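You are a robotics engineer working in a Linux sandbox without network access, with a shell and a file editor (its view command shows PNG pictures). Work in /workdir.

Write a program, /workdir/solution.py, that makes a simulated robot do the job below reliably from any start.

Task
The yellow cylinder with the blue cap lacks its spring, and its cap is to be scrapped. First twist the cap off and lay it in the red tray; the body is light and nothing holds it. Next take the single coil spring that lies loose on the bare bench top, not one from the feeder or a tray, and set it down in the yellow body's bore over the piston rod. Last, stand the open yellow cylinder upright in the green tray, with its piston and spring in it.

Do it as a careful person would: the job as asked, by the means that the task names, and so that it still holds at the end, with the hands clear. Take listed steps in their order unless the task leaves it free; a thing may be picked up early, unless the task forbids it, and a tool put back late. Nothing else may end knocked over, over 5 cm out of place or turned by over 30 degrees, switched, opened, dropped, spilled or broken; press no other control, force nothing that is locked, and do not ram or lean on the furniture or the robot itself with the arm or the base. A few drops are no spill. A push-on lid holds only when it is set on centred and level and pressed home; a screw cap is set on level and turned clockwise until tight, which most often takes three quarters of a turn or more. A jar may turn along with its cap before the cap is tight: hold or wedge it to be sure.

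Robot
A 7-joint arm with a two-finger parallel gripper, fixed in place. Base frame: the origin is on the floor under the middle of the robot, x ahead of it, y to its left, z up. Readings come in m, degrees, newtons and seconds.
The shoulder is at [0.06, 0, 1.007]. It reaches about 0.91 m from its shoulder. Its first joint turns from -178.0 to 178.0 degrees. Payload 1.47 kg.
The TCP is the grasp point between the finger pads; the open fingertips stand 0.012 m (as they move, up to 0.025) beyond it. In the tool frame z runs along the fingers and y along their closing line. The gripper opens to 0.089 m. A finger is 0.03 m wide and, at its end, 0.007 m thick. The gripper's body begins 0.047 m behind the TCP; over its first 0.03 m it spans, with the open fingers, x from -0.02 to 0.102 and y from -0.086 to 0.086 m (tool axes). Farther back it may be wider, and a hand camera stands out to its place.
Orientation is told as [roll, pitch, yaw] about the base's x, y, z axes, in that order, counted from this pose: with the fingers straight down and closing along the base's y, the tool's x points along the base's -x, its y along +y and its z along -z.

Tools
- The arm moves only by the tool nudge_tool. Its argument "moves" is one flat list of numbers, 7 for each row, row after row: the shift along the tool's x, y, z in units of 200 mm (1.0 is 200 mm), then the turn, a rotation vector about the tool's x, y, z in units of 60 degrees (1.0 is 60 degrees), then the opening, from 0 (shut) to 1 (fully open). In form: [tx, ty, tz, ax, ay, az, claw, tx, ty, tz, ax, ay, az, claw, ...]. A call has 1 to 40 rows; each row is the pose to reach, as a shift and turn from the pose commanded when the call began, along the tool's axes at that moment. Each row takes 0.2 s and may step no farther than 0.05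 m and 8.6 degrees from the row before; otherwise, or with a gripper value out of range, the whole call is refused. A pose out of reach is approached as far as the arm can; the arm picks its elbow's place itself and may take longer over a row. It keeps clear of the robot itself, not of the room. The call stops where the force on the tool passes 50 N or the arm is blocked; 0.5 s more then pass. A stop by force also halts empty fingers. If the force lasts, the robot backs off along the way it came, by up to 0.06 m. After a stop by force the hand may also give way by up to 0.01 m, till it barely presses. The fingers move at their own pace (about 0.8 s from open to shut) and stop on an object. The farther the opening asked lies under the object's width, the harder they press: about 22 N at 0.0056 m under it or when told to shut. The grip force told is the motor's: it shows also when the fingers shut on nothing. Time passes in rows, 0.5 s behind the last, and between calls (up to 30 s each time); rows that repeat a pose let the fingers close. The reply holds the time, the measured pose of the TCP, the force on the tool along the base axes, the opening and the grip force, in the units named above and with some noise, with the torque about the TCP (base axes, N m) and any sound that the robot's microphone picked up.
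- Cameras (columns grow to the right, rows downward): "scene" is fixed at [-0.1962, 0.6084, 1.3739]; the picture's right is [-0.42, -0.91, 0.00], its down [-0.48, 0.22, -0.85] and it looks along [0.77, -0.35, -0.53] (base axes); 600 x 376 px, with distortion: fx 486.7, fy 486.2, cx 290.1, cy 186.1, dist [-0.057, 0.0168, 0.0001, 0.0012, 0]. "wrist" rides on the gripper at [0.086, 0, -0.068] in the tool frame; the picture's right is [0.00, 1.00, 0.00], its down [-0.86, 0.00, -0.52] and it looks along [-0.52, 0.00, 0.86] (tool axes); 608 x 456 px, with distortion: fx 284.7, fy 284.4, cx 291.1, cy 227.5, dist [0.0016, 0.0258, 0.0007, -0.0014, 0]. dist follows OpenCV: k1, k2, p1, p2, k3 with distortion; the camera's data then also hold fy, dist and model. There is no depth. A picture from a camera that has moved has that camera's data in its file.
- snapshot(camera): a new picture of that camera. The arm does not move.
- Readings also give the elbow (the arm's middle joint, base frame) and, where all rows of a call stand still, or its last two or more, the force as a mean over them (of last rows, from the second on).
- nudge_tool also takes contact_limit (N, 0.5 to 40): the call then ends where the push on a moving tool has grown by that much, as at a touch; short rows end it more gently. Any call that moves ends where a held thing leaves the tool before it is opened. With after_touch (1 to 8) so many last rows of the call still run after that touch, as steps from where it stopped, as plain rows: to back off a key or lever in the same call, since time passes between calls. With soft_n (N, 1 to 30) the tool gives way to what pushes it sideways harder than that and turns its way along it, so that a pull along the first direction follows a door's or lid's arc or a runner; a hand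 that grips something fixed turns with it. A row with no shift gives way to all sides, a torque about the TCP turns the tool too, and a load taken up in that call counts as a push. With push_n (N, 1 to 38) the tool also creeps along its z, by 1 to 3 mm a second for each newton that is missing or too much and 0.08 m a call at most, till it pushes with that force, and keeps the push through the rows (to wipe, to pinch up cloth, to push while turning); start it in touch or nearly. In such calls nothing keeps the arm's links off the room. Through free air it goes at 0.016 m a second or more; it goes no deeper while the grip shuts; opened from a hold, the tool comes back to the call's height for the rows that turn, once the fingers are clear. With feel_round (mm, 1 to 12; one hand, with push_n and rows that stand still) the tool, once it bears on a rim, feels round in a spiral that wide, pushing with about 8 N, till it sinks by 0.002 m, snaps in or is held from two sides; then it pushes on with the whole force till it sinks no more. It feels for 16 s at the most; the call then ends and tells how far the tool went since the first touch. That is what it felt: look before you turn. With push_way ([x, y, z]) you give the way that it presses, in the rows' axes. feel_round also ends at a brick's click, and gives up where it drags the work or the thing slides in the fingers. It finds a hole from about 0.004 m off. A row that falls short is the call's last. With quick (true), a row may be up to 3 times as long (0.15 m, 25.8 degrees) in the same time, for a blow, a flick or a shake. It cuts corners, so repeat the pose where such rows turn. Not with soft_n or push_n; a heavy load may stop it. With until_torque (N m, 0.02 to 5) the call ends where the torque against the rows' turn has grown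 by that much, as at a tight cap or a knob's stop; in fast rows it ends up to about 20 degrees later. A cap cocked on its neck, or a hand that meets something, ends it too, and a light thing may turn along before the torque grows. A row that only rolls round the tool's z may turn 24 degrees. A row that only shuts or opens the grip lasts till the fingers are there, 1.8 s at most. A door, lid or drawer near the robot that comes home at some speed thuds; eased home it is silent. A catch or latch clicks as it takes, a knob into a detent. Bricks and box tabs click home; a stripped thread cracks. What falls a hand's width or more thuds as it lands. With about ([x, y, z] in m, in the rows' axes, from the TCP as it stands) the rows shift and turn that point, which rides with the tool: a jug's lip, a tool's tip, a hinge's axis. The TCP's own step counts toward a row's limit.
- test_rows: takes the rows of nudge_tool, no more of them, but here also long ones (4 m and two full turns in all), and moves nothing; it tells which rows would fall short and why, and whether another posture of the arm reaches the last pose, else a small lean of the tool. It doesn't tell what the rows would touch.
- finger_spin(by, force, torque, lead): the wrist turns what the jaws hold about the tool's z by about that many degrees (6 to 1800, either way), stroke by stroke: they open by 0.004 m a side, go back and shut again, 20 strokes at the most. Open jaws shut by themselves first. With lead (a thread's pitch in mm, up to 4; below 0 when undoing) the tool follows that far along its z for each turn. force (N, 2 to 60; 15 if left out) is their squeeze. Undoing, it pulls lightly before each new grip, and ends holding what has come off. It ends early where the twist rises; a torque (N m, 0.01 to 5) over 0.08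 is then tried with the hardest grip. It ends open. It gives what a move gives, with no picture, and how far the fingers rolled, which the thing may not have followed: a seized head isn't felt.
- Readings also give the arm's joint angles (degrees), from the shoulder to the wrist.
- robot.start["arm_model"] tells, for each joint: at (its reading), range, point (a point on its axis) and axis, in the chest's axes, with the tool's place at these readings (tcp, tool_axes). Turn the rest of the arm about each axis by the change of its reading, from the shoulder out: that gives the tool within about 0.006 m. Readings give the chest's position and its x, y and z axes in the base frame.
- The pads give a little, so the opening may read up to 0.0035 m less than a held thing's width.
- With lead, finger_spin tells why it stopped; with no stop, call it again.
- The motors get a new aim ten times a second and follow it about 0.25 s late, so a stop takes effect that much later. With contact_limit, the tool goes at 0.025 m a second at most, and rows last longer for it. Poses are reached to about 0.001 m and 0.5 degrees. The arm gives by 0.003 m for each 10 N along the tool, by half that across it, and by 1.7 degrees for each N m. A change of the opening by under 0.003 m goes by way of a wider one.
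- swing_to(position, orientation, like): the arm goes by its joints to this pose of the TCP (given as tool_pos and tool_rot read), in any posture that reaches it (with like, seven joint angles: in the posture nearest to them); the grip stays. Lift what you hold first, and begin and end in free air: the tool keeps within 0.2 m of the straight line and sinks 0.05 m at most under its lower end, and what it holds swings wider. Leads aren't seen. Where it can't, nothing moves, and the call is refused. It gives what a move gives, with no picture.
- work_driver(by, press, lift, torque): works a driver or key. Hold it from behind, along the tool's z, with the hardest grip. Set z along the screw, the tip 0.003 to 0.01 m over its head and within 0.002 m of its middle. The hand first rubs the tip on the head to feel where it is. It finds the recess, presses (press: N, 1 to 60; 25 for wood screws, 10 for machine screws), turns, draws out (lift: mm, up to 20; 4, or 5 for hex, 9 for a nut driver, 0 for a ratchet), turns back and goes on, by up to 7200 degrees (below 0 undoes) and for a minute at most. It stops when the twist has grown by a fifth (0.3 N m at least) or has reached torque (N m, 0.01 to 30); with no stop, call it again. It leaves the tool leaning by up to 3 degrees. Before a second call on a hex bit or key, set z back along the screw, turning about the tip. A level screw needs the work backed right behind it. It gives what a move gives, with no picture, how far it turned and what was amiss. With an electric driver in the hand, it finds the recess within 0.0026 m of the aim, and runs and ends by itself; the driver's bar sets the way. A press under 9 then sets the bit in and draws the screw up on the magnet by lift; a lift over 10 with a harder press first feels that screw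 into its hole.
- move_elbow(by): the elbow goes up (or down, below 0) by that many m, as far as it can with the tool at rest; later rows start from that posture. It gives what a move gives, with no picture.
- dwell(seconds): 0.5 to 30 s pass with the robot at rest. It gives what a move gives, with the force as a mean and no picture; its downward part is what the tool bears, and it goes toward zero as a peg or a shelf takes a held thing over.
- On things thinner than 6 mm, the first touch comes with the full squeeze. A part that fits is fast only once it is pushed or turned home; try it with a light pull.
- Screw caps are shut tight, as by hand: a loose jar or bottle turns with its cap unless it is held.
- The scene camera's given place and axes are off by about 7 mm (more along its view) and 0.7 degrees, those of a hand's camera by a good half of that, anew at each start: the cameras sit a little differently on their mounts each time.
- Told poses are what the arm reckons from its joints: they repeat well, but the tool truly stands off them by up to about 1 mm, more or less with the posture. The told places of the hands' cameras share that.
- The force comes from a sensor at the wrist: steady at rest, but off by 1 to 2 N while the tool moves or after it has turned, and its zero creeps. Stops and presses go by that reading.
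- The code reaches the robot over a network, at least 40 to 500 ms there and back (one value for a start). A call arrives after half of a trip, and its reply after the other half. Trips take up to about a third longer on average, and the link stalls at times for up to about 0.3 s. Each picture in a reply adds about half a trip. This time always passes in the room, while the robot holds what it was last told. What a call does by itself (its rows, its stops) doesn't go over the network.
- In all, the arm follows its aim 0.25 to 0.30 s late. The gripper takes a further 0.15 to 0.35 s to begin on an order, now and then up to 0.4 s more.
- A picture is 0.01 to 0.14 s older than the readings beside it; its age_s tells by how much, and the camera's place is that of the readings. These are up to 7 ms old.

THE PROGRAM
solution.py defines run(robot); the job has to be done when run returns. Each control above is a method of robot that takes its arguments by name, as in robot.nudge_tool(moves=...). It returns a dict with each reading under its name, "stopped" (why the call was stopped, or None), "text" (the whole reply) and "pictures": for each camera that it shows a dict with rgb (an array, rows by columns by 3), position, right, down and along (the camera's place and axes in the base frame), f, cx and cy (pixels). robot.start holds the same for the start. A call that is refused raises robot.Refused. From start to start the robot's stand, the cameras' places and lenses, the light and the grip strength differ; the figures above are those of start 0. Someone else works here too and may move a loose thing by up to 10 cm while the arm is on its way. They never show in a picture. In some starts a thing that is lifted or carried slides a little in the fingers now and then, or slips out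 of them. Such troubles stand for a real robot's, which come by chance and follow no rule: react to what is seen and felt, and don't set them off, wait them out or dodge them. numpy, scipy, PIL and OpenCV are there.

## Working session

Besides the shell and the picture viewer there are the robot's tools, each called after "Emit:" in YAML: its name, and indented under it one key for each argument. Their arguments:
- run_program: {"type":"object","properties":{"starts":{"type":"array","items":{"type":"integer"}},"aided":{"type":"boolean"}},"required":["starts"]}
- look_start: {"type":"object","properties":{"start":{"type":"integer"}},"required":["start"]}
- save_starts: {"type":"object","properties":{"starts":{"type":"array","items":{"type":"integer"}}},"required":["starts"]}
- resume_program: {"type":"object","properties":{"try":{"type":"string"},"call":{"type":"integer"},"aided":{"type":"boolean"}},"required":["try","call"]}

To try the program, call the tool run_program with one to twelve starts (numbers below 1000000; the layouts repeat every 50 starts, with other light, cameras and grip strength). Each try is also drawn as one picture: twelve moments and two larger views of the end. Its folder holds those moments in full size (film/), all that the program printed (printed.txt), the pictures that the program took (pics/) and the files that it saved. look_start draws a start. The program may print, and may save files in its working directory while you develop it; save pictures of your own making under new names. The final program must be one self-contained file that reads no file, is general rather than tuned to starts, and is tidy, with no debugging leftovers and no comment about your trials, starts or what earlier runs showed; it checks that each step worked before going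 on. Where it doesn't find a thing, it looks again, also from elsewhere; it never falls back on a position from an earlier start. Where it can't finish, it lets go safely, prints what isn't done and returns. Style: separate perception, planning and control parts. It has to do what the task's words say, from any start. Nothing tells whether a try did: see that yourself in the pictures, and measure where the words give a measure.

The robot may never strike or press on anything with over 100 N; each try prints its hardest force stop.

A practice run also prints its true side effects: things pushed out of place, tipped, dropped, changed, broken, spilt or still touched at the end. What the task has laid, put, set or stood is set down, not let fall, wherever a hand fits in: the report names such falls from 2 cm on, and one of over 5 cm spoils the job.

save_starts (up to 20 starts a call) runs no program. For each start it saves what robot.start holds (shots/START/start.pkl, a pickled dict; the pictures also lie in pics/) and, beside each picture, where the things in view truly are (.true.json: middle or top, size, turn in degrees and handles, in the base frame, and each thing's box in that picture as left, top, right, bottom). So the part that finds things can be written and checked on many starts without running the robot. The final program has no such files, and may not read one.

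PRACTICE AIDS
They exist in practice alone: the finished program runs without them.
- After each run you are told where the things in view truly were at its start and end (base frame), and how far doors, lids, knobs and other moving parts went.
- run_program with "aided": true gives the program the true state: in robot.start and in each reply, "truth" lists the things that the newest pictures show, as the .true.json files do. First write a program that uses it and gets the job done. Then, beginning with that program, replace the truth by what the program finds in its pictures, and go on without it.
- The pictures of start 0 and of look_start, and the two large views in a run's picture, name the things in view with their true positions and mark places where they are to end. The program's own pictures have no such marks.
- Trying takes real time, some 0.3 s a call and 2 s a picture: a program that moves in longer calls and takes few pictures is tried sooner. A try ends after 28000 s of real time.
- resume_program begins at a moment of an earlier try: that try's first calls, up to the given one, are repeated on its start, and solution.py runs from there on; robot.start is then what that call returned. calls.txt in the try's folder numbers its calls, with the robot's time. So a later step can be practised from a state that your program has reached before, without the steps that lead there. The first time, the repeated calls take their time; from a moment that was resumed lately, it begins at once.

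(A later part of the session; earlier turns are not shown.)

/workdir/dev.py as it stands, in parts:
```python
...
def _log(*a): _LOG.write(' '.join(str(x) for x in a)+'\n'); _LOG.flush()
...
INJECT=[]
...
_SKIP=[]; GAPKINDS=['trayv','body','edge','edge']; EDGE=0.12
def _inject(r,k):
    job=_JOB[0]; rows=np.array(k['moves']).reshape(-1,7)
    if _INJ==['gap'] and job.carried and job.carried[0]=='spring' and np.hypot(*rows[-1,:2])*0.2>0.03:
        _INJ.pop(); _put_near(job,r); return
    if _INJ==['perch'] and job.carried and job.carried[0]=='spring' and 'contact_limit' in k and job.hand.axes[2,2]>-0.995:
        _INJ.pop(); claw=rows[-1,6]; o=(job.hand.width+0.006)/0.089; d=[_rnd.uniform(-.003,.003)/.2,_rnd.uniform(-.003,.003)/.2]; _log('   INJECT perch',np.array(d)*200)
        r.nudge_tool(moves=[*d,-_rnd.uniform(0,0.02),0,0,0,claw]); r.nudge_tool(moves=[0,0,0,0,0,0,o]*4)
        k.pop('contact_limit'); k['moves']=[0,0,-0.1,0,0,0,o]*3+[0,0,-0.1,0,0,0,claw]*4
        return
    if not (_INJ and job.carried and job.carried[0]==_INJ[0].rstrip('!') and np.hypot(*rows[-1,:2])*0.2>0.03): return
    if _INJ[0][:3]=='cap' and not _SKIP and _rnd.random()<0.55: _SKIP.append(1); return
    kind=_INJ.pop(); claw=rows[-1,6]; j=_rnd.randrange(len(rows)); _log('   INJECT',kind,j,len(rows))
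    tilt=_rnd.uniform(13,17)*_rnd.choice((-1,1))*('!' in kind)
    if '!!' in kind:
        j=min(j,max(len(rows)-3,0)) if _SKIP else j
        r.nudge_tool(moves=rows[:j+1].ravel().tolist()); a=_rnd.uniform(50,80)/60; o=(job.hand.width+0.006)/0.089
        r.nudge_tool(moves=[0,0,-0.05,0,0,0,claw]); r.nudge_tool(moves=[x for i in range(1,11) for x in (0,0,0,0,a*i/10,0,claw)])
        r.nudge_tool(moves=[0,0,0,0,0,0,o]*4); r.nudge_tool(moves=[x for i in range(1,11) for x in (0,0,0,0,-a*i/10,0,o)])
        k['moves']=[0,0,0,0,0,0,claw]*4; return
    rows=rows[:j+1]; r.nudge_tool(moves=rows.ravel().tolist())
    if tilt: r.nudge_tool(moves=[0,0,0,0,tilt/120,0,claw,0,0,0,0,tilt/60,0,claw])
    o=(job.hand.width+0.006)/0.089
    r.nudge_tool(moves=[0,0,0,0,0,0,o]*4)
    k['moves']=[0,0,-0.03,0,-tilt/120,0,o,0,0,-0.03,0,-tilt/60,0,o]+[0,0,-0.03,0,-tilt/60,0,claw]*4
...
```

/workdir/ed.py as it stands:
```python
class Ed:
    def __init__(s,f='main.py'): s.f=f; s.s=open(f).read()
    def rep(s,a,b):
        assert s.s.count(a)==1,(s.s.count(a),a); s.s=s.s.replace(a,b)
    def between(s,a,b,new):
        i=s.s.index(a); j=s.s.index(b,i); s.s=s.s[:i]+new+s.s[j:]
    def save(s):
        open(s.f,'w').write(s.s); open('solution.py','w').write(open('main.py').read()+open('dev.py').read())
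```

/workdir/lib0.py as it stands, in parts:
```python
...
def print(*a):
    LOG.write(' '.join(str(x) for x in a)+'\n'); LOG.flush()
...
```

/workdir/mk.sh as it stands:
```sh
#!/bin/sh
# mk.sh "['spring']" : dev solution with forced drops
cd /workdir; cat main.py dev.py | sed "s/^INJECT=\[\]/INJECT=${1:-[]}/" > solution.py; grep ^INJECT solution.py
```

```bash
cd /workdir && ./mk.sh "['cap','cap!','cap!!','spring!','spring!','gap']"
```

```text
INJECT=['cap','cap!','cap!!','spring!','spring!','gap']
```

Emit:
run_program:
  starts: [63,64,65,66,67,68,69,70]
  aided: true

```text
start 63: the program ran to its end; ended at 221 s after 169 calls; force stops 0; side effects: none; picture: runs/029_start63/film.png
truly, at the start (base frame, m): finished narrow-bore cylinder middle [0.523, 0.41, 0.802], turned -45.0 degrees; coil spring middle [0.551, 0.325, 0.798], turned -45.0 degrees; yellow finished cylinder bore top [0.523, 0.41, 0.793], turned -75.0 degrees; good tray top [0.665, 0.269, 0.793], turned -45.0 degrees; cylinder cap middle [0.523, 0.41, 0.814], turned -45.0 degrees; parts tray middle [0.665, 0.269, 0.802], turned -45.0 degrees; parts tray middle [0.417, 0.516, 0.802], turned -45.0 degrees
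truly, at the end (base frame, m): finished narrow-bore cylinder middle [0.665, 0.268, 0.806], turned -58.0 degrees; coil spring middle [0.665, 0.267, 0.809], turned -133.0 degrees; yellow finished cylinder bore top [0.665, 0.268, 0.797], turned -88.0 degrees; good tray top [0.665, 0.269, 0.793], turned -45.0 degrees; narrow piston middle [0.665, 0.267, 0.808], turned -88.0 degrees; parts tray middle [0.665, 0.269, 0.802], turned -45.0 degrees; cap feed button middle [0.838, 0.35, 0.84], slid to -0.0 (shut 0.0, open 0.004); spring feed button middle [0.875, 0.314, 0.84], slid to -0.0 (shut 0.0, open 0.004); test button middle [0.911, 0.277, 0.84], slid to -0.0 (shut 0.0, open 0.004); belt switch middle [0.882, 0.395, 0.849], turned to 0.0 degrees (shut -50.0, open 50.0); air valve middle [0.928, 0.35, 0.849], turned to 90.0 degrees (shut 0.0, open 90.0); reset button middle [0.948, 0.24, 0.84], slid to -0.0 (shut 0.0, open 0.004); main switch middle [0.973, 0.304, 0.849], turned to 90.0 degrees (shut 0.0, open 90.0); cylinder cap middle [0.418, 0.517, 0.799], turned 99.0 degrees; parts tray middle [0.417, 0.516, 0.802], turned -45.0 degrees; tester guard lid middle [1.056, 0.392, 0.849], turned to -0.0 degrees (shut 0.0, open 100.0)
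truly, parts that move: cap feed button slides from 0 (shut) to 4 (open) mm: -0 at the start, -0 to -0 on the way, -0 at the end; belt switch turns from -50 (shut) to 50 (open) degrees: 0 at the start, 0 to 0 on the way, 0 at the end; spring feed button slides from 0 (shut) to 4 (open) mm: -0 at the start, -0 to -0 on the way, -0 at the end; air valve turns from 0 (shut) to 90 (open) degrees: 90 at the start, 90 to 90 on the way, 90 at the end; test button slides from 0 (shut) to 4 (open) mm: -0 at the start, -0 to -0 on the way, -0 at the end; spring shuttle slides from 0 (shut) to 69 (open) mm: 0 at the start, 0 to 0 on the way, 0 at the end; reset button slides from 0 (shut) to 4 (open) mm: -0 at the start, -0 to -0 on the way, -0 at the end; main switch turns from 0 (shut) to 90 (open) degrees: 90 at the start, 90 to 90 on the way, 90 at the end
Trying again: the part slipped out of the fingers.
Done: the cap lies in the red tray, and the cylinder with its spring stands in the green tray.

start 64: the program ran to its end; ended at 200 s after 148 calls; force stops 0; side effects: none; picture: runs/029_start64/film.png
truly, at the start (base frame, m): finished narrow-bore cylinder middle [0.452, 0.481, 0.802], turned -45.0 degrees; coil spring middle [0.481, 0.396, 0.798], turned -45.0 degrees; yellow finished cylinder bore top [0.452, 0.481, 0.793], turned -75.0 degrees; good tray top [0.594, 0.34, 0.793], turned -45.0 degrees; parts tray middle [0.594, 0.34, 0.802], turned -45.0 degrees
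truly, at the end (base frame, m): finished narrow-bore cylinder middle [0.593, 0.34, 0.806], turned -40.0 degrees; coil spring middle [0.593, 0.34, 0.809], turned -40.0 degrees; yellow finished cylinder bore top [0.593, 0.34, 0.797], turned -70.0 degrees; good tray top [0.594, 0.34, 0.793], turned -45.0 degrees; narrow piston middle [0.593, 0.34, 0.808], turned -70.0 degrees; parts tray middle [0.594, 0.34, 0.802], turned -45.0 degrees; cap feed button middle [0.767, 0.421, 0.84], slid to -0.0 (shut 0.0, open 0.004); spring feed button middle [0.804, 0.384, 0.84], slid to -0.0 (shut 0.0, open 0.004); test button middle [0.841, 0.348, 0.84], slid to -0.0 (shut 0.0, open 0.004); belt switch middle [0.812, 0.466, 0.849], turned to 0.0 degrees (shut -50.0, open 50.0); air valve middle [0.857, 0.42, 0.849], turned to 90.0 degrees (shut 0.0, open 90.0); reset button middle [0.877, 0.311, 0.84], slid to -0.0 (shut 0.0, open 0.004); main switch middle [0.902, 0.375, 0.849], turned to 90.0 degrees (shut 0.0, open 90.0); emergency stop middle [0.955, 0.315, 0.862], slid to 0.0 (shut 0.0, open 0.008); parts tray middle [0.346, 0.587, 0.802], turned -45.0 degrees; tester guard lid middle [0.985, 0.463, 0.849], turned to -0.0 degrees (shut 0.0, open 100.0)
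truly, parts that move: cap feed button slides from 0 (shut) to 4 (open) mm: -0 at the start, -0 to -0 on the way, -0 at the end; belt switch turns from -50 (shut) to 50 (open) degrees: 0 at the start, 0 to 0 on the way, 0 at the end; spring feed button slides from 0 (shut) to 4 (open) mm: -0 at the start, -0 to -0 on the way, -0 at the end; air valve turns from 0 (shut) to 90 (open) degrees: 90 at the start, 90 to 90 on the way, 90 at the end; test button slides from 0 (shut) to 4 (open) mm: -0 at the start, -0 to -0 on the way, -0 at the end; spring shuttle slides from 0 (shut) to 69 (open) mm: 0 at the start, 0 to 0 on the way, 0 at the end; main switch turns from 0 (shut) to 90 (open) degrees: 90 at the start, 90 to 90 on the way, 90 at the end; reset button slides from 0 (shut) to 4 (open) mm: -0 at the start, -0 to -0 on the way, -0 at the end
Trying again: the part slipped out of the fingers.
Done: the cap lies in the red tray, and the cylinder with its spring stands in the green tray.

start 65: the program ran to its end; ended at 263 s after 166 calls; force stops 0; side effects: none; picture: runs/029_start65/film.png
truly, at the start (base frame, m): finished narrow-bore cylinder middle [0.523, 0.481, 0.802], turned -45.0 degrees; coil spring middle [0.551, 0.396, 0.798], turned -45.0 degrees; yellow finished cylinder bore top [0.523, 0.481, 0.793], turned -75.0 degrees; good tray top [0.665, 0.34, 0.793], turned -45.0 degrees; parts tray middle [0.665, 0.34, 0.802], turned -45.0 degrees; cylinder cap middle [0.523, 0.481, 0.814], turned -45.0 degrees; narrow piston middle [0.523, 0.481, 0.804], turned -75.0 degrees
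truly, at the end (base frame, m): finished narrow-bore cylinder middle [0.665, 0.339, 0.806], turned -58.0 degrees; coil spring middle [0.665, 0.339, 0.809], turned -106.0 degrees; yellow finished cylinder bore top [0.665, 0.339, 0.797], turned -88.0 degrees; good tray top [0.665, 0.34, 0.793], turned -45.0 degrees; narrow piston middle [0.665, 0.339, 0.808], turned -88.0 degrees; parts tray middle [0.665, 0.34, 0.802], turned -45.0 degrees; cap feed button middle [0.838, 0.421, 0.84], slid to -0.0 (shut 0.0, open 0.004); spring feed button middle [0.875, 0.384, 0.84], slid to -0.0 (shut 0.0, open 0.004); test button middle [0.911, 0.348, 0.84], slid to -0.0 (shut 0.0, open 0.004); belt switch middle [0.882, 0.466, 0.849], turned to 0.0 degrees (shut -50.0, open 50.0); air valve middle [0.928, 0.42, 0.849], turned to 90.0 degrees (shut 0.0, open 90.0); reset button middle [0.948, 0.311, 0.84], slid to -0.0 (shut 0.0, open 0.004); main switch middle [0.973, 0.375, 0.849], turned to 90.0 degrees (shut 0.0, open 90.0); emergency stop middle [1.026, 0.315, 0.862], slid to 0.0 (shut 0.0, open 0.008); tester guard lid middle [1.056, 0.463, 0.849], turned to -0.0 degrees (shut 0.0, open 100.0); cylinder cap middle [0.416, 0.587, 0.799], turned 114.0 degrees
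truly, parts that move: cap feed button slides from 0 (shut) to 4 (open) mm: -0 at the start, -0 to -0 on the way, -0 at the end; belt switch turns from -50 (shut) to 50 (open) degrees: 0 at the start, 0 to 0 on the way, 0 at the end; spring feed button slides from 0 (shut) to 4 (open) mm: -0 at the start, -0 to -0 on the way, -0 at the end; air valve turns from 0 (shut) to 90 (open) degrees: 90 at the start, 90 to 90 on the way, 90 at the end; test button slides from 0 (shut) to 4 (open) mm: -0 at the start, -0 to -0 on the way, -0 at the end; spring shuttle slides from 0 (shut) to 69 (open) mm: 0 at the start, 0 to 0 on the way, 0 at the end; reset button slides from 0 (shut) to 4 (open) mm: -0 at the start, -0 to -0 on the way, -0 at the end; main switch turns from 0 (shut) to 90 (open) degrees: 90 at the start, 90 to 90 on the way, 90 at the end
Trying again: the part slipped out of the fingers.
Done: the cap lies in the red tray, and the cylinder with its spring stands in the green tray.

start 66: the program ran to its end; ended at 183 s after 134 calls; force stops 0; side effects: none; picture: runs/029_start66/film.png
truly, at the start (base frame, m): finished narrow-bore cylinder middle [0.452, 0.41, 0.802], turned -45.0 degrees; coil spring middle [0.481, 0.325, 0.798], turned -45.0 degrees; yellow finished cylinder bore top [0.452, 0.41, 0.793], turned -75.0 degrees; good tray top [0.594, 0.269, 0.793], turned -45.0 degrees; cylinder cap middle [0.452, 0.41, 0.814], turned -45.0 degrees; parts tray middle [0.594, 0.269, 0.802], turned -45.0 degrees; narrow piston middle [0.452, 0.41, 0.804], turned -75.0 degrees; parts tray middle [0.346, 0.516, 0.802], turned -45.0 degrees; cap feed button middle [0.767, 0.35, 0.84], slid to -0.0 (shut 0.0, open 0.004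)
truly, at the end (base frame, m): finished narrow-bore cylinder middle [0.593, 0.27, 0.806], turned -56.0 degrees; coil spring middle [0.593, 0.27, 0.809], turned -55.0 degrees; yellow finished cylinder bore top [0.593, 0.27, 0.797], turned -86.0 degrees; good tray top [0.594, 0.269, 0.793], turned -45.0 degrees; narrow piston middle [0.593, 0.27, 0.808], turned -86.0 degrees; parts tray middle [0.594, 0.269, 0.802], turned -45.0 degrees; cap feed button middle [0.767, 0.35, 0.84], slid to -0.0 (shut 0.0, open 0.004); spring feed button middle [0.804, 0.314, 0.84], slid to -0.0 (shut 0.0, open 0.004); test button middle [0.841, 0.277, 0.84], slid to -0.0 (shut 0.0, open 0.004); belt switch middle [0.812, 0.395, 0.849], turned to 0.0 degrees (shut -50.0, open 50.0); air valve middle [0.857, 0.35, 0.849], turned to 90.0 degrees (shut 0.0, open 90.0); reset button middle [0.877, 0.24, 0.84], slid to -0.0 (shut 0.0, open 0.004); main switch middle [0.902, 0.304, 0.849], turned to 90.0 degrees (shut 0.0, open 90.0); cylinder cap middle [0.374, 0.515, 0.799], turned 97.0 degrees; emergency stop middle [0.955, 0.244, 0.862], slid to 0.0 (shut 0.0, open 0.008); parts tray middle [0.346, 0.516, 0.802], turned -45.0 degrees
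truly, parts that move: cap feed button slides from 0 (shut) to 4 (open) mm: -0 at the start, -0 to -0 on the way, -0 at the end; belt switch turns from -50 (shut) to 50 (open) degrees: 0 at the start, 0 to 0 on the way, 0 at the end; spring feed button slides from 0 (shut) to 4 (open) mm: -0 at the start, -0 to -0 on the way, -0 at the end; air valve turns from 0 (shut) to 90 (open) degrees: 90 at the start, 90 to 90 on the way, 90 at the end; test button slides from 0 (shut) to 4 (open) mm: -0 at the start, -0 to -0 on the way, -0 at the end; spring shuttle slides from 0 (shut) to 69 (open) mm: 0 at the start, 0 to 0 on the way, 0 at the end; reset button slides from 0 (shut) to 4 (open) mm: -0 at the start, -0 to -0 on the way, -0 at the end; main switch turns from 0 (shut) to 90 (open) degrees: 90 at the start, 90 to 90 on the way, 90 at the end
Trying again: the part slipped out of the fingers.
Done: the cap lies in the red tray, and the cylinder with its spring stands in the green tray.

start 67: the program ran to its end; ended at 216 s after 148 calls; force stops 0; side effects: none; picture: runs/029_start67/film.png
truly, at the start (base frame, m): finished narrow-bore cylinder middle [0.488, 0.445, 0.802], turned -45.0 degrees; coil spring middle [0.516, 0.361, 0.798], turned -45.0 degrees; yellow finished cylinder bore top [0.488, 0.445, 0.793], turned -75.0 degrees; good tray top [0.629, 0.304, 0.793], turned -45.0 degrees; cylinder cap middle [0.488, 0.445, 0.814], turned -45.0 degrees; narrow piston middle [0.488, 0.445, 0.804], turned -75.0 degrees; parts tray middle [0.382, 0.552, 0.802], turned -45.0 degrees; parts tray middle [0.629, 0.304, 0.802], turned -45.0 degrees; cap feed button middle [0.803, 0.385, 0.84], slid to -0.0 (shut 0.0, open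 0.004)
truly, at the end (base frame, m): finished narrow-bore cylinder middle [0.63, 0.304, 0.806], turned -55.0 degrees; coil spring middle [0.63, 0.304, 0.809], turned -53.0 degrees; yellow finished cylinder bore top [0.63, 0.304, 0.797], turned -85.0 degrees; good tray top [0.629, 0.304, 0.793], turned -45.0 degrees; narrow piston middle [0.63, 0.304, 0.808], turned -85.0 degrees; parts tray middle [0.629, 0.304, 0.802], turned -45.0 degrees; cap feed button middle [0.803, 0.385, 0.84], slid to -0.0 (shut 0.0, open 0.004); spring feed button middle [0.839, 0.349, 0.84], slid to -0.0 (shut 0.0, open 0.004); test button middle [0.876, 0.312, 0.84], slid to -0.0 (shut 0.0, open 0.004); belt switch middle [0.847, 0.43, 0.849], turned to 0.0 degrees (shut -50.0, open 50.0); air valve middle [0.892, 0.385, 0.849], turned to 90.0 degrees (shut 0.0, open 90.0); reset button middle [0.913, 0.275, 0.84], slid to -0.0 (shut 0.0, open 0.004); main switch middle [0.938, 0.339, 0.849], turned to 90.0 degrees (shut 0.0, open 90.0); emergency stop middle [0.991, 0.279, 0.862], slid to 0.0 (shut 0.0, open 0.008); cylinder cap middle [0.383, 0.551, 0.799], turned 129.0 degrees; parts tray middle [0.382, 0.552, 0.802], turned -45.0 degrees
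truly, parts that move: cap feed button slides from 0 (shut) to 4 (open) mm: -0 at the start, -0 to -0 on the way, -0 at the end; belt switch turns from -50 (shut) to 50 (open) degrees: 0 at the start, 0 to 0 on the way, 0 at the end; spring feed button slides from 0 (shut) to 4 (open) mm: -0 at the start, -0 to -0 on the way, -0 at the end; air valve turns from 0 (shut) to 90 (open) degrees: 90 at the start, 90 to 90 on the way, 90 at the end; test button slides from 0 (shut) to 4 (open) mm: -0 at the start, -0 to -0 on the way, -0 at the end; spring shuttle slides from 0 (shut) to 69 (open) mm: 0 at the start, 0 to 0 on the way, 0 at the end; main switch turns from 0 (shut) to 90 (open) degrees: 90 at the start, 90 to 90 on the way, 90 at the end; reset button slides from 0 (shut) to 4 (open) mm: -0 at the start, -0 to -0 on the way, -0 at the end
Trying again: the part slipped out of the fingers.
Done: the cap lies in the red tray, and the cylinder with its spring stands in the green tray.

start 68: the program ran to its end; ended at 173 s after 145 calls; force stops 0; side effects: none; picture: runs/029_start68/film.png
truly, at the start (base frame, m): finished narrow-bore cylinder middle [0.417, 0.446, 0.802], turned -45.0 degrees; coil spring middle [0.445, 0.361, 0.798], turned -45.0 degrees; yellow finished cylinder bore top [0.417, 0.446, 0.793], turned -75.0 degrees; good tray top [0.558, 0.304, 0.793], turned -45.0 degrees; parts tray middle [0.558, 0.304, 0.802], turned -45.0 degrees; cylinder cap middle [0.417, 0.446, 0.814], turned -45.0 degrees; narrow piston middle [0.417, 0.446, 0.804], turned -75.0 degrees
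truly, at the end (base frame, m): finished narrow-bore cylinder middle [0.557, 0.303, 0.806], turned -57.0 degrees; coil spring middle [0.557, 0.304, 0.809], turned -55.0 degrees; yellow finished cylinder bore top [0.557, 0.303, 0.797], turned -87.0 degrees; good tray top [0.558, 0.304, 0.793], turned -45.0 degrees; narrow piston middle [0.557, 0.303, 0.808], turned -87.0 degrees; parts tray middle [0.558, 0.304, 0.802], turned -45.0 degrees; cap feed button middle [0.732, 0.386, 0.84], slid to -0.0 (shut 0.0, open 0.004); spring feed button middle [0.768, 0.349, 0.84], slid to -0.0 (shut 0.0, open 0.004); test button middle [0.805, 0.312, 0.84], slid to -0.0 (shut 0.0, open 0.004); belt switch middle [0.776, 0.43, 0.849], turned to 0.0 degrees (shut -50.0, open 50.0); reset button middle [0.842, 0.275, 0.84], slid to -0.0 (shut 0.0, open 0.004); main switch middle [0.867, 0.34, 0.849], turned to 90.0 degrees (shut 0.0, open 90.0); cylinder cap middle [0.327, 0.52, 0.799], turned 99.0 degrees; emergency stop middle [0.92, 0.28, 0.862], slid to 0.0 (shut 0.0, open 0.008); parts tray middle [0.311, 0.552, 0.802], turned -45.0 degrees; wide-bore cylinder body middle [0.954, 0.173, 0.806], turned -45.0 degrees
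truly, parts that move: cap feed button slides from 0 (shut) to 4 (open) mm: -0 at the start, -0 to -0 on the way, -0 at the end; spring feed button slides from 0 (shut) to 4 (open) mm: -0 at the start, -0 to -0 on the way, -0 at the end; belt switch turns from -50 (shut) to 50 (open) degrees: 0 at the start, 0 to 0 on the way, 0 at the end; air valve turns from 0 (shut) to 90 (open) degrees: 90 at the start, 90 to 90 on the way, 90 at the end; test button slides from 0 (shut) to 4 (open) mm: -0 at the start, -0 to -0 on the way, -0 at the end; spring shuttle slides from 0 (shut) to 69 (open) mm: 0 at the start, 0 to 0 on the way, 0 at the end; reset button slides from 0 (shut) to 4 (open) mm: -0 at the start, -0 to -0 on the way, -0 at the end; main switch turns from 0 (shut) to 90 (open) degrees: 90 at the start, 90 to 90 on the way, 90 at the end
Trying again: the part slipped out of the fingers.
Done: the cap lies in the red tray, and the cylinder with its spring stands in the green tray.

start 69: the program ran to its end; ended at 194 s after 168 calls; force stops 0; side effects: none; picture: runs/029_start69/film.png
truly, at the start (base frame, m): finished narrow-bore cylinder middle [0.523, 0.41, 0.802], turned -45.0 degrees; coil spring middle [0.551, 0.325, 0.798], turned -45.0 degrees; yellow finished cylinder bore top [0.523, 0.41, 0.793], turned -75.0 degrees; good tray top [0.665, 0.269, 0.793], turned -45.0 degrees; cylinder cap middle [0.523, 0.41, 0.814], turned -45.0 degrees; parts tray middle [0.417, 0.516, 0.802], turned -45.0 degrees; parts tray middle [0.665, 0.269, 0.802], turned -45.0 degrees
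truly, at the end (base frame, m): finished narrow-bore cylinder middle [0.664, 0.269, 0.806], turned -41.0 degrees; coil spring middle [0.664, 0.269, 0.809], turned -152.0 degrees; yellow finished cylinder bore top [0.664, 0.269, 0.797], turned -71.0 degrees; good tray top [0.665, 0.269, 0.793], turned -45.0 degrees; narrow piston middle [0.664, 0.268, 0.808], turned -71.0 degrees; parts tray middle [0.665, 0.269, 0.802], turned -45.0 degrees; cap feed button middle [0.838, 0.35, 0.84], slid to -0.0 (shut 0.0, open 0.004); spring feed button middle [0.875, 0.314, 0.84], slid to -0.0 (shut 0.0, open 0.004); test button middle [0.911, 0.277, 0.84], slid to -0.0 (shut 0.0, open 0.004); belt switch middle [0.882, 0.395, 0.849], turned to 0.0 degrees (shut -50.0, open 50.0); air valve middle [0.928, 0.35, 0.849], turned to 90.0 degrees (shut 0.0, open 90.0); reset button middle [0.948, 0.24, 0.84], slid to -0.0 (shut 0.0, open 0.004); main switch middle [0.973, 0.304, 0.849], turned to 90.0 degrees (shut 0.0, open 90.0); emergency stop middle [1.026, 0.244, 0.862], slid to 0.0 (shut 0.0, open 0.008); cylinder cap middle [0.417, 0.516, 0.799], turned 115.0 degrees; parts tray middle [0.417, 0.516, 0.802], turned -45.0 degrees
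truly, parts that move: cap feed button slides from 0 (shut) to 4 (open) mm: -0 at the start, -0 to -0 on the way, -0 at the end; belt switch turns from -50 (shut) to 50 (open) degrees: 0 at the start, 0 to 0 on the way, 0 at the end; spring feed button slides from 0 (shut) to 4 (open) mm: -0 at the start, -0 to -0 on the way, -0 at the end; air valve turns from 0 (shut) to 90 (open) degrees: 90 at the start, 90 to 90 on the way, 90 at the end; test button slides from 0 (shut) to 4 (open) mm: -0 at the start, -0 to -0 on the way, -0 at the end; reset button slides from 0 (shut) to 4 (open) mm: -0 at the start, -0 to -0 on the way, -0 at the end; main switch turns from 0 (shut) to 90 (open) degrees: 90 at the start, 90 to 90 on the way, 90 at the end; spring shuttle slides from 0 (shut) to 69 (open) mm: 0 at the start, 0 to 0 on the way, 0 at the end
Trying again: the part slipped out of the fingers.
Done: the cap lies in the red tray, and the cylinder with its spring stands in the green tray.

start 70: the program ran to its end; ended at 240 s after 161 calls; force stops 0; side effects: none; picture: runs/029_start70/film.png
truly, at the start (base frame, m): finished narrow-bore cylinder middle [0.452, 0.481, 0.802], turned -45.0 degrees; coil spring middle [0.481, 0.396, 0.798], turned -45.0 degrees; yellow finished cylinder bore top [0.452, 0.481, 0.793], turned -75.0 degrees; good tray top [0.594, 0.34, 0.793], turned -45.0 degrees; parts tray middle [0.594, 0.34, 0.802], turned -45.0 degrees; cylinder cap middle [0.452, 0.481, 0.814], turned -45.0 degrees
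truly, at the end (base frame, m): finished narrow-bore cylinder middle [0.594, 0.341, 0.806], turned -56.0 degrees; coil spring middle [0.594, 0.341, 0.809], turned -60.0 degrees; yellow finished cylinder bore top [0.594, 0.341, 0.797], turned -86.0 degrees; good tray top [0.594, 0.34, 0.793], turned -45.0 degrees; narrow piston middle [0.594, 0.341, 0.808], turned -86.0 degrees; parts tray middle [0.594, 0.34, 0.802], turned -45.0 degrees; cap feed button middle [0.767, 0.421, 0.84], slid to -0.0 (shut 0.0, open 0.004); test button middle [0.841, 0.348, 0.84], slid to -0.0 (shut 0.0, open 0.004); belt switch middle [0.812, 0.466, 0.849], turned to 0.0 degrees (shut -50.0, open 50.0); reset button middle [0.877, 0.311, 0.84], slid to -0.0 (shut 0.0, open 0.004); main switch middle [0.902, 0.375, 0.849], turned to 90.0 degrees (shut 0.0, open 90.0); emergency stop middle [0.955, 0.315, 0.862], slid to 0.0 (shut 0.0, open 0.008); cylinder cap middle [0.347, 0.589, 0.799], turned 98.0 degrees; parts tray middle [0.346, 0.587, 0.802], turned -45.0 degrees; wide-bore cylinder body middle [0.989, 0.209, 0.806], turned -45.0 degrees
truly, parts that move: cap feed button slides from 0 (shut) to 4 (open) mm: -0 at the start, -0 to -0 on the way, -0 at the end; test button slides from 0 (shut) to 4 (open) mm: -0 at the start, -0 to -0 on the way, -0 at the end; belt switch turns from -50 (shut) to 50 (open) degrees: 0 at the start, 0 to 0 on the way, 0 at the end; spring feed button slides from 0 (shut) to 4 (open) mm: -0 at the start, -0 to -0 on the way, -0 at the end; air valve turns from 0 (shut) to 90 (open) degrees: 90 at the start, 90 to 90 on the way, 90 at the end; spring shuttle slides from 0 (shut) to 69 (open) mm: 0 at the start, 0 to 0 on the way, 0 at the end; main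 switch turns from 0 (shut) to 90 (open) degrees: 90 at the start, 90 to 90 on the way, 90 at the end; reset button slides from 0 (shut) to 4 (open) mm: -0 at the start, -0 to -0 on the way, -0 at the end
Trying again: dev: spring put near body.
Done: the cap lies in the red tray, and the cylinder with its spring stands in the green tray.
```

```bash
cd /workdir && cat > e10.py <<'EOF'
from ed import Ed
d=Ed('dev.py')
d.rep("    if not (_INJ and job.carried and job.carried[0]==_INJ[0].rstrip('!')","""    if _INJ==['wall'] and job.carried and job.carried[0]=='body' and np.hypot(*rows[-1,:2])*0.2>0.03:
        if not _SKIP: _SKIP.append(1); return
        _INJ.pop(); claw=rows[-1,6]; L=np.hypot(*rows[-1,:2])*0.2; off=_rnd.uniform(-0.02,0.02); sh=(L-0.06+off)/L; _log('   INJECT wall',off,L)
        r.nudge_tool(moves=[x for i in range(1,5) for x in (*(rows[-1,:6]*sh*i/4),claw)]); o=(job.hand.width+0.008)/0.089
        r.nudge_tool(moves=[0,0,0,0,0,0,o]*3+[0,0,-0.1,0,0,0,o]*3); k['moves']=[0,0,0,0,0,0,claw]*4; return
    if not (_INJ and job.carried and job.carried[0]==_INJ[0].rstrip('!')""")
open('dev.py','w').write(d.s)
EOF
PYTHONPATH=. python3 e10.py && ./mk.sh "['wall']"
```

```text
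INJECT=['wall']
```

Emit:
run_program:
  starts: [71,72,73,74,75]
  aided: true

```text
start 71: the program ran to its end; ended at 322 s after 235 calls; force stops 0; side effects: yellow body tipped; silver piston tipped; finished narrow-bore cylinder was let fall 2 cm into its place; picture: runs/030_start71/film.png
truly, at the start (base frame, m): finished narrow-bore cylinder middle [0.523, 0.481, 0.802], turned -45.0 degrees; coil spring middle [0.551, 0.396, 0.798], turned -45.0 degrees; yellow finished cylinder bore top [0.523, 0.481, 0.793], turned -75.0 degrees; good tray top [0.665, 0.34, 0.793], turned -45.0 degrees; cylinder cap middle [0.523, 0.481, 0.814], turned -45.0 degrees; parts tray middle [0.665, 0.34, 0.802], turned -45.0 degrees; narrow piston middle [0.523, 0.481, 0.804], turned -75.0 degrees; parts tray middle [0.417, 0.587, 0.802], turned -45.0 degrees
truly, at the end (base frame, m): finished narrow-bore cylinder middle [0.6, 0.404, 0.81], turned -134.0 degrees; coil spring middle [0.58, 0.424, 0.799], turned -162.0 degrees; yellow finished cylinder bore top [0.607, 0.397, 0.81], turned -134.0 degrees; good tray top [0.665, 0.34, 0.793], turned -45.0 degrees; parts tray middle [0.665, 0.34, 0.802], turned -45.0 degrees; narrow piston middle [0.581, 0.423, 0.797], turned -150.0 degrees; cap feed button middle [0.838, 0.421, 0.84], slid to -0.0 (shut 0.0, open 0.004); spring feed button middle [0.875, 0.384, 0.84], slid to -0.0 (shut 0.0, open 0.004); test button middle [0.911, 0.348, 0.84], slid to -0.0 (shut 0.0, open 0.004); belt switch middle [0.882, 0.466, 0.849], turned to 0.0 degrees (shut -50.0, open 50.0); air valve middle [0.928, 0.42, 0.849], turned to 90.0 degrees (shut 0.0, open 90.0); reset button middle [0.948, 0.311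, 0.84], slid to -0.0 (shut 0.0, open 0.004); main switch middle [0.973, 0.375, 0.849], turned to 90.0 degrees (shut 0.0, open 90.0); emergency stop middle [1.026, 0.315, 0.862], slid to 0.0 (shut 0.0, open 0.008); cylinder cap middle [0.417, 0.588, 0.799], turned 97.0 degrees; parts tray middle [0.417, 0.587, 0.802], turned -45.0 degrees
truly, parts that move: cap feed button slides from 0 (shut) to 4 (open) mm: -0 at the start, -0 to -0 on the way, -0 at the end; belt switch turns from -50 (shut) to 50 (open) degrees: 0 at the start, 0 to 0 on the way, 0 at the end; spring feed button slides from 0 (shut) to 4 (open) mm: -0 at the start, -0 to -0 on the way, -0 at the end; air valve turns from 0 (shut) to 90 (open) degrees: 90 at the start, 90 to 90 on the way, 90 at the end; test button slides from 0 (shut) to 4 (open) mm: -0 at the start, -0 to -0 on the way, -0 at the end; reset button slides from 0 (shut) to 4 (open) mm: -0 at the start, -0 to -0 on the way, -0 at the end; main switch turns from 0 (shut) to 90 (open) degrees: 90 at the start, 90 to 90 on the way, 90 at the end; spring shuttle slides from 0 (shut) to 69 (open) mm: 0 at the start, 0 to 0 on the way, 0 at the end
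Trying again: the spring has slid in the fingers.
Trying again: the part slipped out of the fingers.
Trying again: the body was not found.
Trying again: the body was not found.
Trying again: the body was not found.
Trying again: the body was not found.
Trying again: the body was not found.
Not done, as too many attempts failed: the cylinder is not in the green tray.

start 72: the program ran to its end; ended at 283 s after 204 calls; force stops 0; side effects: yellow body tipped; silver piston tipped; picture: runs/030_start72/film.png
truly, at the start (base frame, m): finished narrow-bore cylinder middle [0.452, 0.41, 0.802], turned -45.0 degrees; coil spring middle [0.481, 0.325, 0.798], turned -45.0 degrees; yellow finished cylinder bore top [0.452, 0.41, 0.793], turned -75.0 degrees; good tray top [0.594, 0.269, 0.793], turned -45.0 degrees; parts tray middle [0.346, 0.516, 0.802], turned -45.0 degrees; cylinder cap middle [0.452, 0.41, 0.814], turned -45.0 degrees
truly, at the end (base frame, m): finished narrow-bore cylinder middle [0.526, 0.339, 0.81], turned -133.0 degrees; yellow finished cylinder bore top [0.533, 0.332, 0.81], turned -133.0 degrees; good tray top [0.594, 0.269, 0.793], turned -45.0 degrees; parts tray middle [0.594, 0.269, 0.802], turned -45.0 degrees; narrow piston middle [0.523, 0.341, 0.808], turned -146.0 degrees; cap feed button middle [0.767, 0.35, 0.84], slid to -0.0 (shut 0.0, open 0.004); spring feed button middle [0.804, 0.314, 0.84], slid to -0.0 (shut 0.0, open 0.004); test button middle [0.841, 0.277, 0.84], slid to -0.0 (shut 0.0, open 0.004); belt switch middle [0.812, 0.395, 0.849], turned to 0.0 degrees (shut -50.0, open 50.0); air valve middle [0.857, 0.35, 0.849], turned to 90.0 degrees (shut 0.0, open 90.0); reset button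 middle [0.877, 0.24, 0.84], slid to -0.0 (shut 0.0, open 0.004); main switch middle [0.902, 0.304, 0.849], turned to 90.0 degrees (shut 0.0, open 90.0); emergency stop middle [0.955, 0.244, 0.862], slid to 0.0 (shut 0.0, open 0.008); cylinder cap middle [0.348, 0.519, 0.799], turned 100.0 degrees; parts tray middle [0.346, 0.516, 0.802], turned -45.0 degrees; tester guard lid middle [0.985, 0.392, 0.849], turned to -0.0 degrees (shut 0.0, open 100.0)
truly, parts that move: cap feed button slides from 0 (shut) to 4 (open) mm: -0 at the start, -0 to -0 on the way, -0 at the end; belt switch turns from -50 (shut) to 50 (open) degrees: 0 at the start, 0 to 0 on the way, 0 at the end; spring feed button slides from 0 (shut) to 4 (open) mm: -0 at the start, -0 to -0 on the way, -0 at the end; air valve turns from 0 (shut) to 90 (open) degrees: 90 at the start, 90 to 90 on the way, 90 at the end; test button slides from 0 (shut) to 4 (open) mm: -0 at the start, -0 to -0 on the way, -0 at the end; spring shuttle slides from 0 (shut) to 69 (open) mm: 0 at the start, 0 to 0 on the way, 0 at the end; reset button slides from 0 (shut) to 4 (open) mm: -0 at the start, -0 to -0 on the way, -0 at the end; main switch turns from 0 (shut) to 90 (open) degrees: 90 at the start, 90 to 90 on the way, 90 at the end
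Trying again: the part slipped out of the fingers.
Trying again: the body was not found.
Trying again: the body was not found.
Trying again: the body was not found.
Trying again: the body was not found.
Trying again: the body was not found.
Not done, as too many attempts failed: the cylinder is not in the green tray.

start 73: the program ran to its end; ended at 289 s after 209 calls; force stops 0; side effects: yellow body tipped; silver piston tipped; finished narrow-bore cylinder was let fall 3 cm into its place; picture: runs/030_start73/film.png
truly, at the start (base frame, m): finished narrow-bore cylinder middle [0.488, 0.445, 0.802], turned -45.0 degrees; coil spring middle [0.516, 0.361, 0.798], turned -45.0 degrees; yellow finished cylinder bore top [0.488, 0.445, 0.793], turned -75.0 degrees; good tray top [0.629, 0.304, 0.793], turned -45.0 degrees; cylinder cap middle [0.488, 0.445, 0.814], turned -45.0 degrees; narrow piston middle [0.488, 0.445, 0.804], turned -75.0 degrees; parts tray middle [0.382, 0.552, 0.802], turned -45.0 degrees; parts tray middle [0.629, 0.304, 0.802], turned -45.0 degrees
truly, at the end (base frame, m): finished narrow-bore cylinder middle [0.561, 0.371, 0.81], turned -132.0 degrees; coil spring middle [0.537, 0.394, 0.799], turned -141.0 degrees; yellow finished cylinder bore top [0.568, 0.365, 0.81], turned -132.0 degrees; good tray top [0.629, 0.304, 0.793], turned -45.0 degrees; parts tray middle [0.629, 0.304, 0.802], turned -45.0 degrees; narrow piston middle [0.538, 0.392, 0.797], turned -152.0 degrees; cap feed button middle [0.803, 0.385, 0.84], slid to -0.0 (shut 0.0, open 0.004); spring feed button middle [0.839, 0.349, 0.84], slid to -0.0 (shut 0.0, open 0.004); test button middle [0.876, 0.312, 0.84], slid to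 -0.0 (shut 0.0, open 0.004); belt switch middle [0.847, 0.43, 0.849], turned to 0.0 degrees (shut -50.0, open 50.0); air valve middle [0.892, 0.385, 0.849], turned to 90.0 degrees (shut 0.0, open 90.0); reset button middle [0.913, 0.275, 0.84], slid to -0.0 (shut 0.0, open 0.004); main switch middle [0.938, 0.339, 0.849], turned to 90.0 degrees (shut 0.0, open 90.0); tester guard lid middle [1.021, 0.427, 0.849], turned to -0.0 degrees (shut 0.0, open 100.0); wide-bore cylinder body middle [1.025, 0.173, 0.806], turned -45.0 degrees
truly, parts that move: cap feed button slides from 0 (shut) to 4 (open) mm: -0 at the start, -0 to -0 on the way, -0 at the end; belt switch turns from -50 (shut) to 50 (open) degrees: 0 at the start, 0 to 0 on the way, 0 at the end; spring feed button slides from 0 (shut) to 4 (open) mm: -0 at the start, -0 to -0 on the way, -0 at the end; air valve turns from 0 (shut) to 90 (open) degrees: 90 at the start, 90 to 90 on the way, 90 at the end; test button slides from 0 (shut) to 4 (open) mm: -0 at the start, -0 to -0 on the way, -0 at the end; spring shuttle slides from 0 (shut) to 69 (open) mm: 0 at the start, 0 to 0 on the way, 0 at the end; main switch turns from 0 (shut) to 90 (open) degrees: 90 at the start, 90 to 90 on the way, 90 at the end; reset button slides from 0 (shut) to 4 (open) mm: -0 at the start, -0 to -0 on the way, -0 at the end
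Trying again: the part slipped out of the fingers.
Trying again: the body was not found.
Trying again: the body was not found.
Trying again: the body was not found.
Trying again: the body was not found.
Trying again: the body was not found.
Not done, as too many attempts failed: the cylinder is not in the green tray.

start 74: the program ran to its end; ended at 292 s after 212 calls; force stops 0; side effects: yellow body tipped; silver piston tipped; silver piston was pushed out of place; picture: runs/030_start74/film.png
truly, at the start (base frame, m): finished narrow-bore cylinder middle [0.417, 0.446, 0.802], turned -45.0 degrees; coil spring middle [0.445, 0.361, 0.798], turned -45.0 degrees; yellow finished cylinder bore top [0.417, 0.446, 0.793], turned -75.0 degrees; good tray top [0.558, 0.304, 0.793], turned -45.0 degrees; cylinder cap middle [0.417, 0.446, 0.814], turned -45.0 degrees; parts tray middle [0.558, 0.304, 0.802], turned -45.0 degrees; narrow piston middle [0.417, 0.446, 0.804], turned -75.0 degrees; parts tray middle [0.311, 0.552, 0.802], turned -45.0 degrees
truly, at the end (base frame, m): finished narrow-bore cylinder middle [0.544, 0.324, 0.814], turned -133.0 degrees; coil spring middle [0.562, 0.307, 0.806], turned 168.0 degrees; yellow finished cylinder bore top [0.537, 0.33, 0.814], turned -133.0 degrees; good tray top [0.558, 0.304, 0.793], turned -45.0 degrees; narrow piston middle [0.561, 0.308, 0.805], turned -167.0 degrees; parts tray middle [0.558, 0.304, 0.802], turned -45.0 degrees; cap feed button middle [0.732, 0.386, 0.84], slid to -0.0 (shut 0.0, open 0.004); spring feed button middle [0.768, 0.349, 0.84], slid to -0.0 (shut 0.0, open 0.004); test button middle [0.805, 0.312, 0.84], slid to -0.0 (shut 0.0, open 0.004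); belt switch middle [0.776, 0.43, 0.849], turned to 0.0 degrees (shut -50.0, open 50.0); reset button middle [0.842, 0.275, 0.84], slid to -0.0 (shut 0.0, open 0.004); main switch middle [0.867, 0.34, 0.849], turned to 90.0 degrees (shut 0.0, open 90.0); emergency stop middle [0.92, 0.28, 0.862], slid to 0.0 (shut 0.0, open 0.008); cylinder cap middle [0.311, 0.553, 0.799], turned 102.0 degrees; parts tray middle [0.311, 0.552, 0.802], turned -45.0 degrees; wide-bore cylinder body middle [0.954, 0.173, 0.806], turned -45.0 degrees
truly, parts that move: cap feed button slides from 0 (shut) to 4 (open) mm: -0 at the start, -0 to -0 on the way, -0 at the end; belt switch turns from -50 (shut) to 50 (open) degrees: 0 at the start, 0 to 0 on the way, 0 at the end; spring feed button slides from 0 (shut) to 4 (open) mm: -0 at the start, -0 to -0 on the way, -0 at the end; air valve turns from 0 (shut) to 90 (open) degrees: 90 at the start, 90 to 90 on the way, 90 at the end; test button slides from 0 (shut) to 4 (open) mm: -0 at the start, -0 to -0 on the way, -0 at the end; spring shuttle slides from 0 (shut) to 69 (open) mm: 0 at the start, 0 to 0 on the way, 0 at the end; main switch turns from 0 (shut) to 90 (open) degrees: 90 at the start, 90 to 90 on the way, 90 at the end; reset button slides from 0 (shut) to 4 (open) mm: -0 at the start, -0 to -0 on the way, -0 at the end
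Trying again: the part slipped out of the fingers.
Trying again: the body was not found.
Trying again: the body was not found.
Trying again: the body was not found.
Trying again: the body was not found.
Trying again: the body was not found.
Not done, as too many attempts failed: the cylinder is not in the green tray.

start 75: the program ran to its end; ended at 249 s after 208 calls; force stops 0; side effects: yellow body tipped; silver piston tipped; finished narrow-bore cylinder was let fall 3 cm into its place; picture: runs/030_start75/film.png
truly, at the start (base frame, m): finished narrow-bore cylinder middle [0.523, 0.41, 0.802], turned -45.0 degrees; coil spring middle [0.551, 0.325, 0.798], turned -45.0 degrees; yellow finished cylinder bore top [0.523, 0.41, 0.793], turned -75.0 degrees; good tray top [0.665, 0.269, 0.793], turned -45.0 degrees; parts tray middle [0.665, 0.269, 0.802], turned -45.0 degrees; cylinder cap middle [0.523, 0.41, 0.814], turned -45.0 degrees
truly, at the end (base frame, m): finished narrow-bore cylinder middle [0.602, 0.332, 0.81], turned -134.0 degrees; coil spring middle [0.593, 0.341, 0.809], turned 170.0 degrees; yellow finished cylinder bore top [0.609, 0.326, 0.81], turned -134.0 degrees; good tray top [0.665, 0.269, 0.793], turned -45.0 degrees; parts tray middle [0.665, 0.269, 0.802], turned -45.0 degrees; narrow piston middle [0.595, 0.339, 0.807], turned -158.0 degrees; cap feed button middle [0.838, 0.35, 0.84], slid to -0.0 (shut 0.0, open 0.004); spring feed button middle [0.875, 0.314, 0.84], slid to -0.0 (shut 0.0, open 0.004); belt switch middle [0.882, 0.395, 0.849], turned to 0.0 degrees (shut -50.0, open 50.0); test button middle [0.911, 0.277, 0.84], slid to -0.0 (shut 0.0, open 0.004); air valve middle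 [0.928, 0.35, 0.849], turned to 90.0 degrees (shut 0.0, open 90.0); reset button middle [0.948, 0.24, 0.84], slid to -0.0 (shut 0.0, open 0.004); main switch middle [0.973, 0.304, 0.849], turned to 90.0 degrees (shut 0.0, open 90.0); emergency stop middle [1.026, 0.244, 0.862], slid to 0.0 (shut 0.0, open 0.008); cylinder cap middle [0.416, 0.517, 0.799], turned 98.0 degrees; parts tray middle [0.417, 0.516, 0.802], turned -45.0 degrees
truly, parts that move: cap feed button slides from 0 (shut) to 4 (open) mm: -0 at the start, -0 to -0 on the way, -0 at the end; belt switch turns from -50 (shut) to 50 (open) degrees: 0 at the start, 0 to 0 on the way, 0 at the end; spring feed button slides from 0 (shut) to 4 (open) mm: -0 at the start, -0 to -0 on the way, -0 at the end; air valve turns from 0 (shut) to 90 (open) degrees: 90 at the start, 90 to 90 on the way, 90 at the end; test button slides from 0 (shut) to 4 (open) mm: -0 at the start, -0 to -0 on the way, -0 at the end; spring shuttle slides from 0 (shut) to 69 (open) mm: 0 at the start, 0 to 0 on the way, 0 at the end; main switch turns from 0 (shut) to 90 (open) degrees: 90 at the start, 90 to 90 on the way, 90 at the end; reset button slides from 0 (shut) to 4 (open) mm: -0 at the start, -0 to -0 on the way, -0 at the end
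Trying again: the part slipped out of the fingers.
Trying again: the body was not found.
Trying again: the body was not found.
Trying again: the body was not found.
Trying again: the body was not found.
Trying again: the body was not found.
Not done, as too many attempts failed: the cylinder is not in the green tray.
```

```bash
cd /workdir && python3 -c "import main; print('imports ok')" && ls runs | tail -6 && cat ed.py && cp main.py src/main_030.py
```

```text
imports ok
029_start70
030_start71
030_start72
030_start73
030_start74
030_start75
class Ed:
    def __init__(s,f='main.py'): s.f=f; s.s=open(f).read()
    def rep(s,a,b):
        assert s.s.count(a)==1,(s.s.count(a),a); s.s=s.s.replace(a,b)
    def between(s,a,b,new):
        i=s.s.index(a); j=s.s.index(b,i); s.s=s.s[:i]+new+s.s[j:]
    def save(s):
        open(s.f,'w').write(s.s); open('solution.py','w').write(open('main.py').read()+open('dev.py').read())
```

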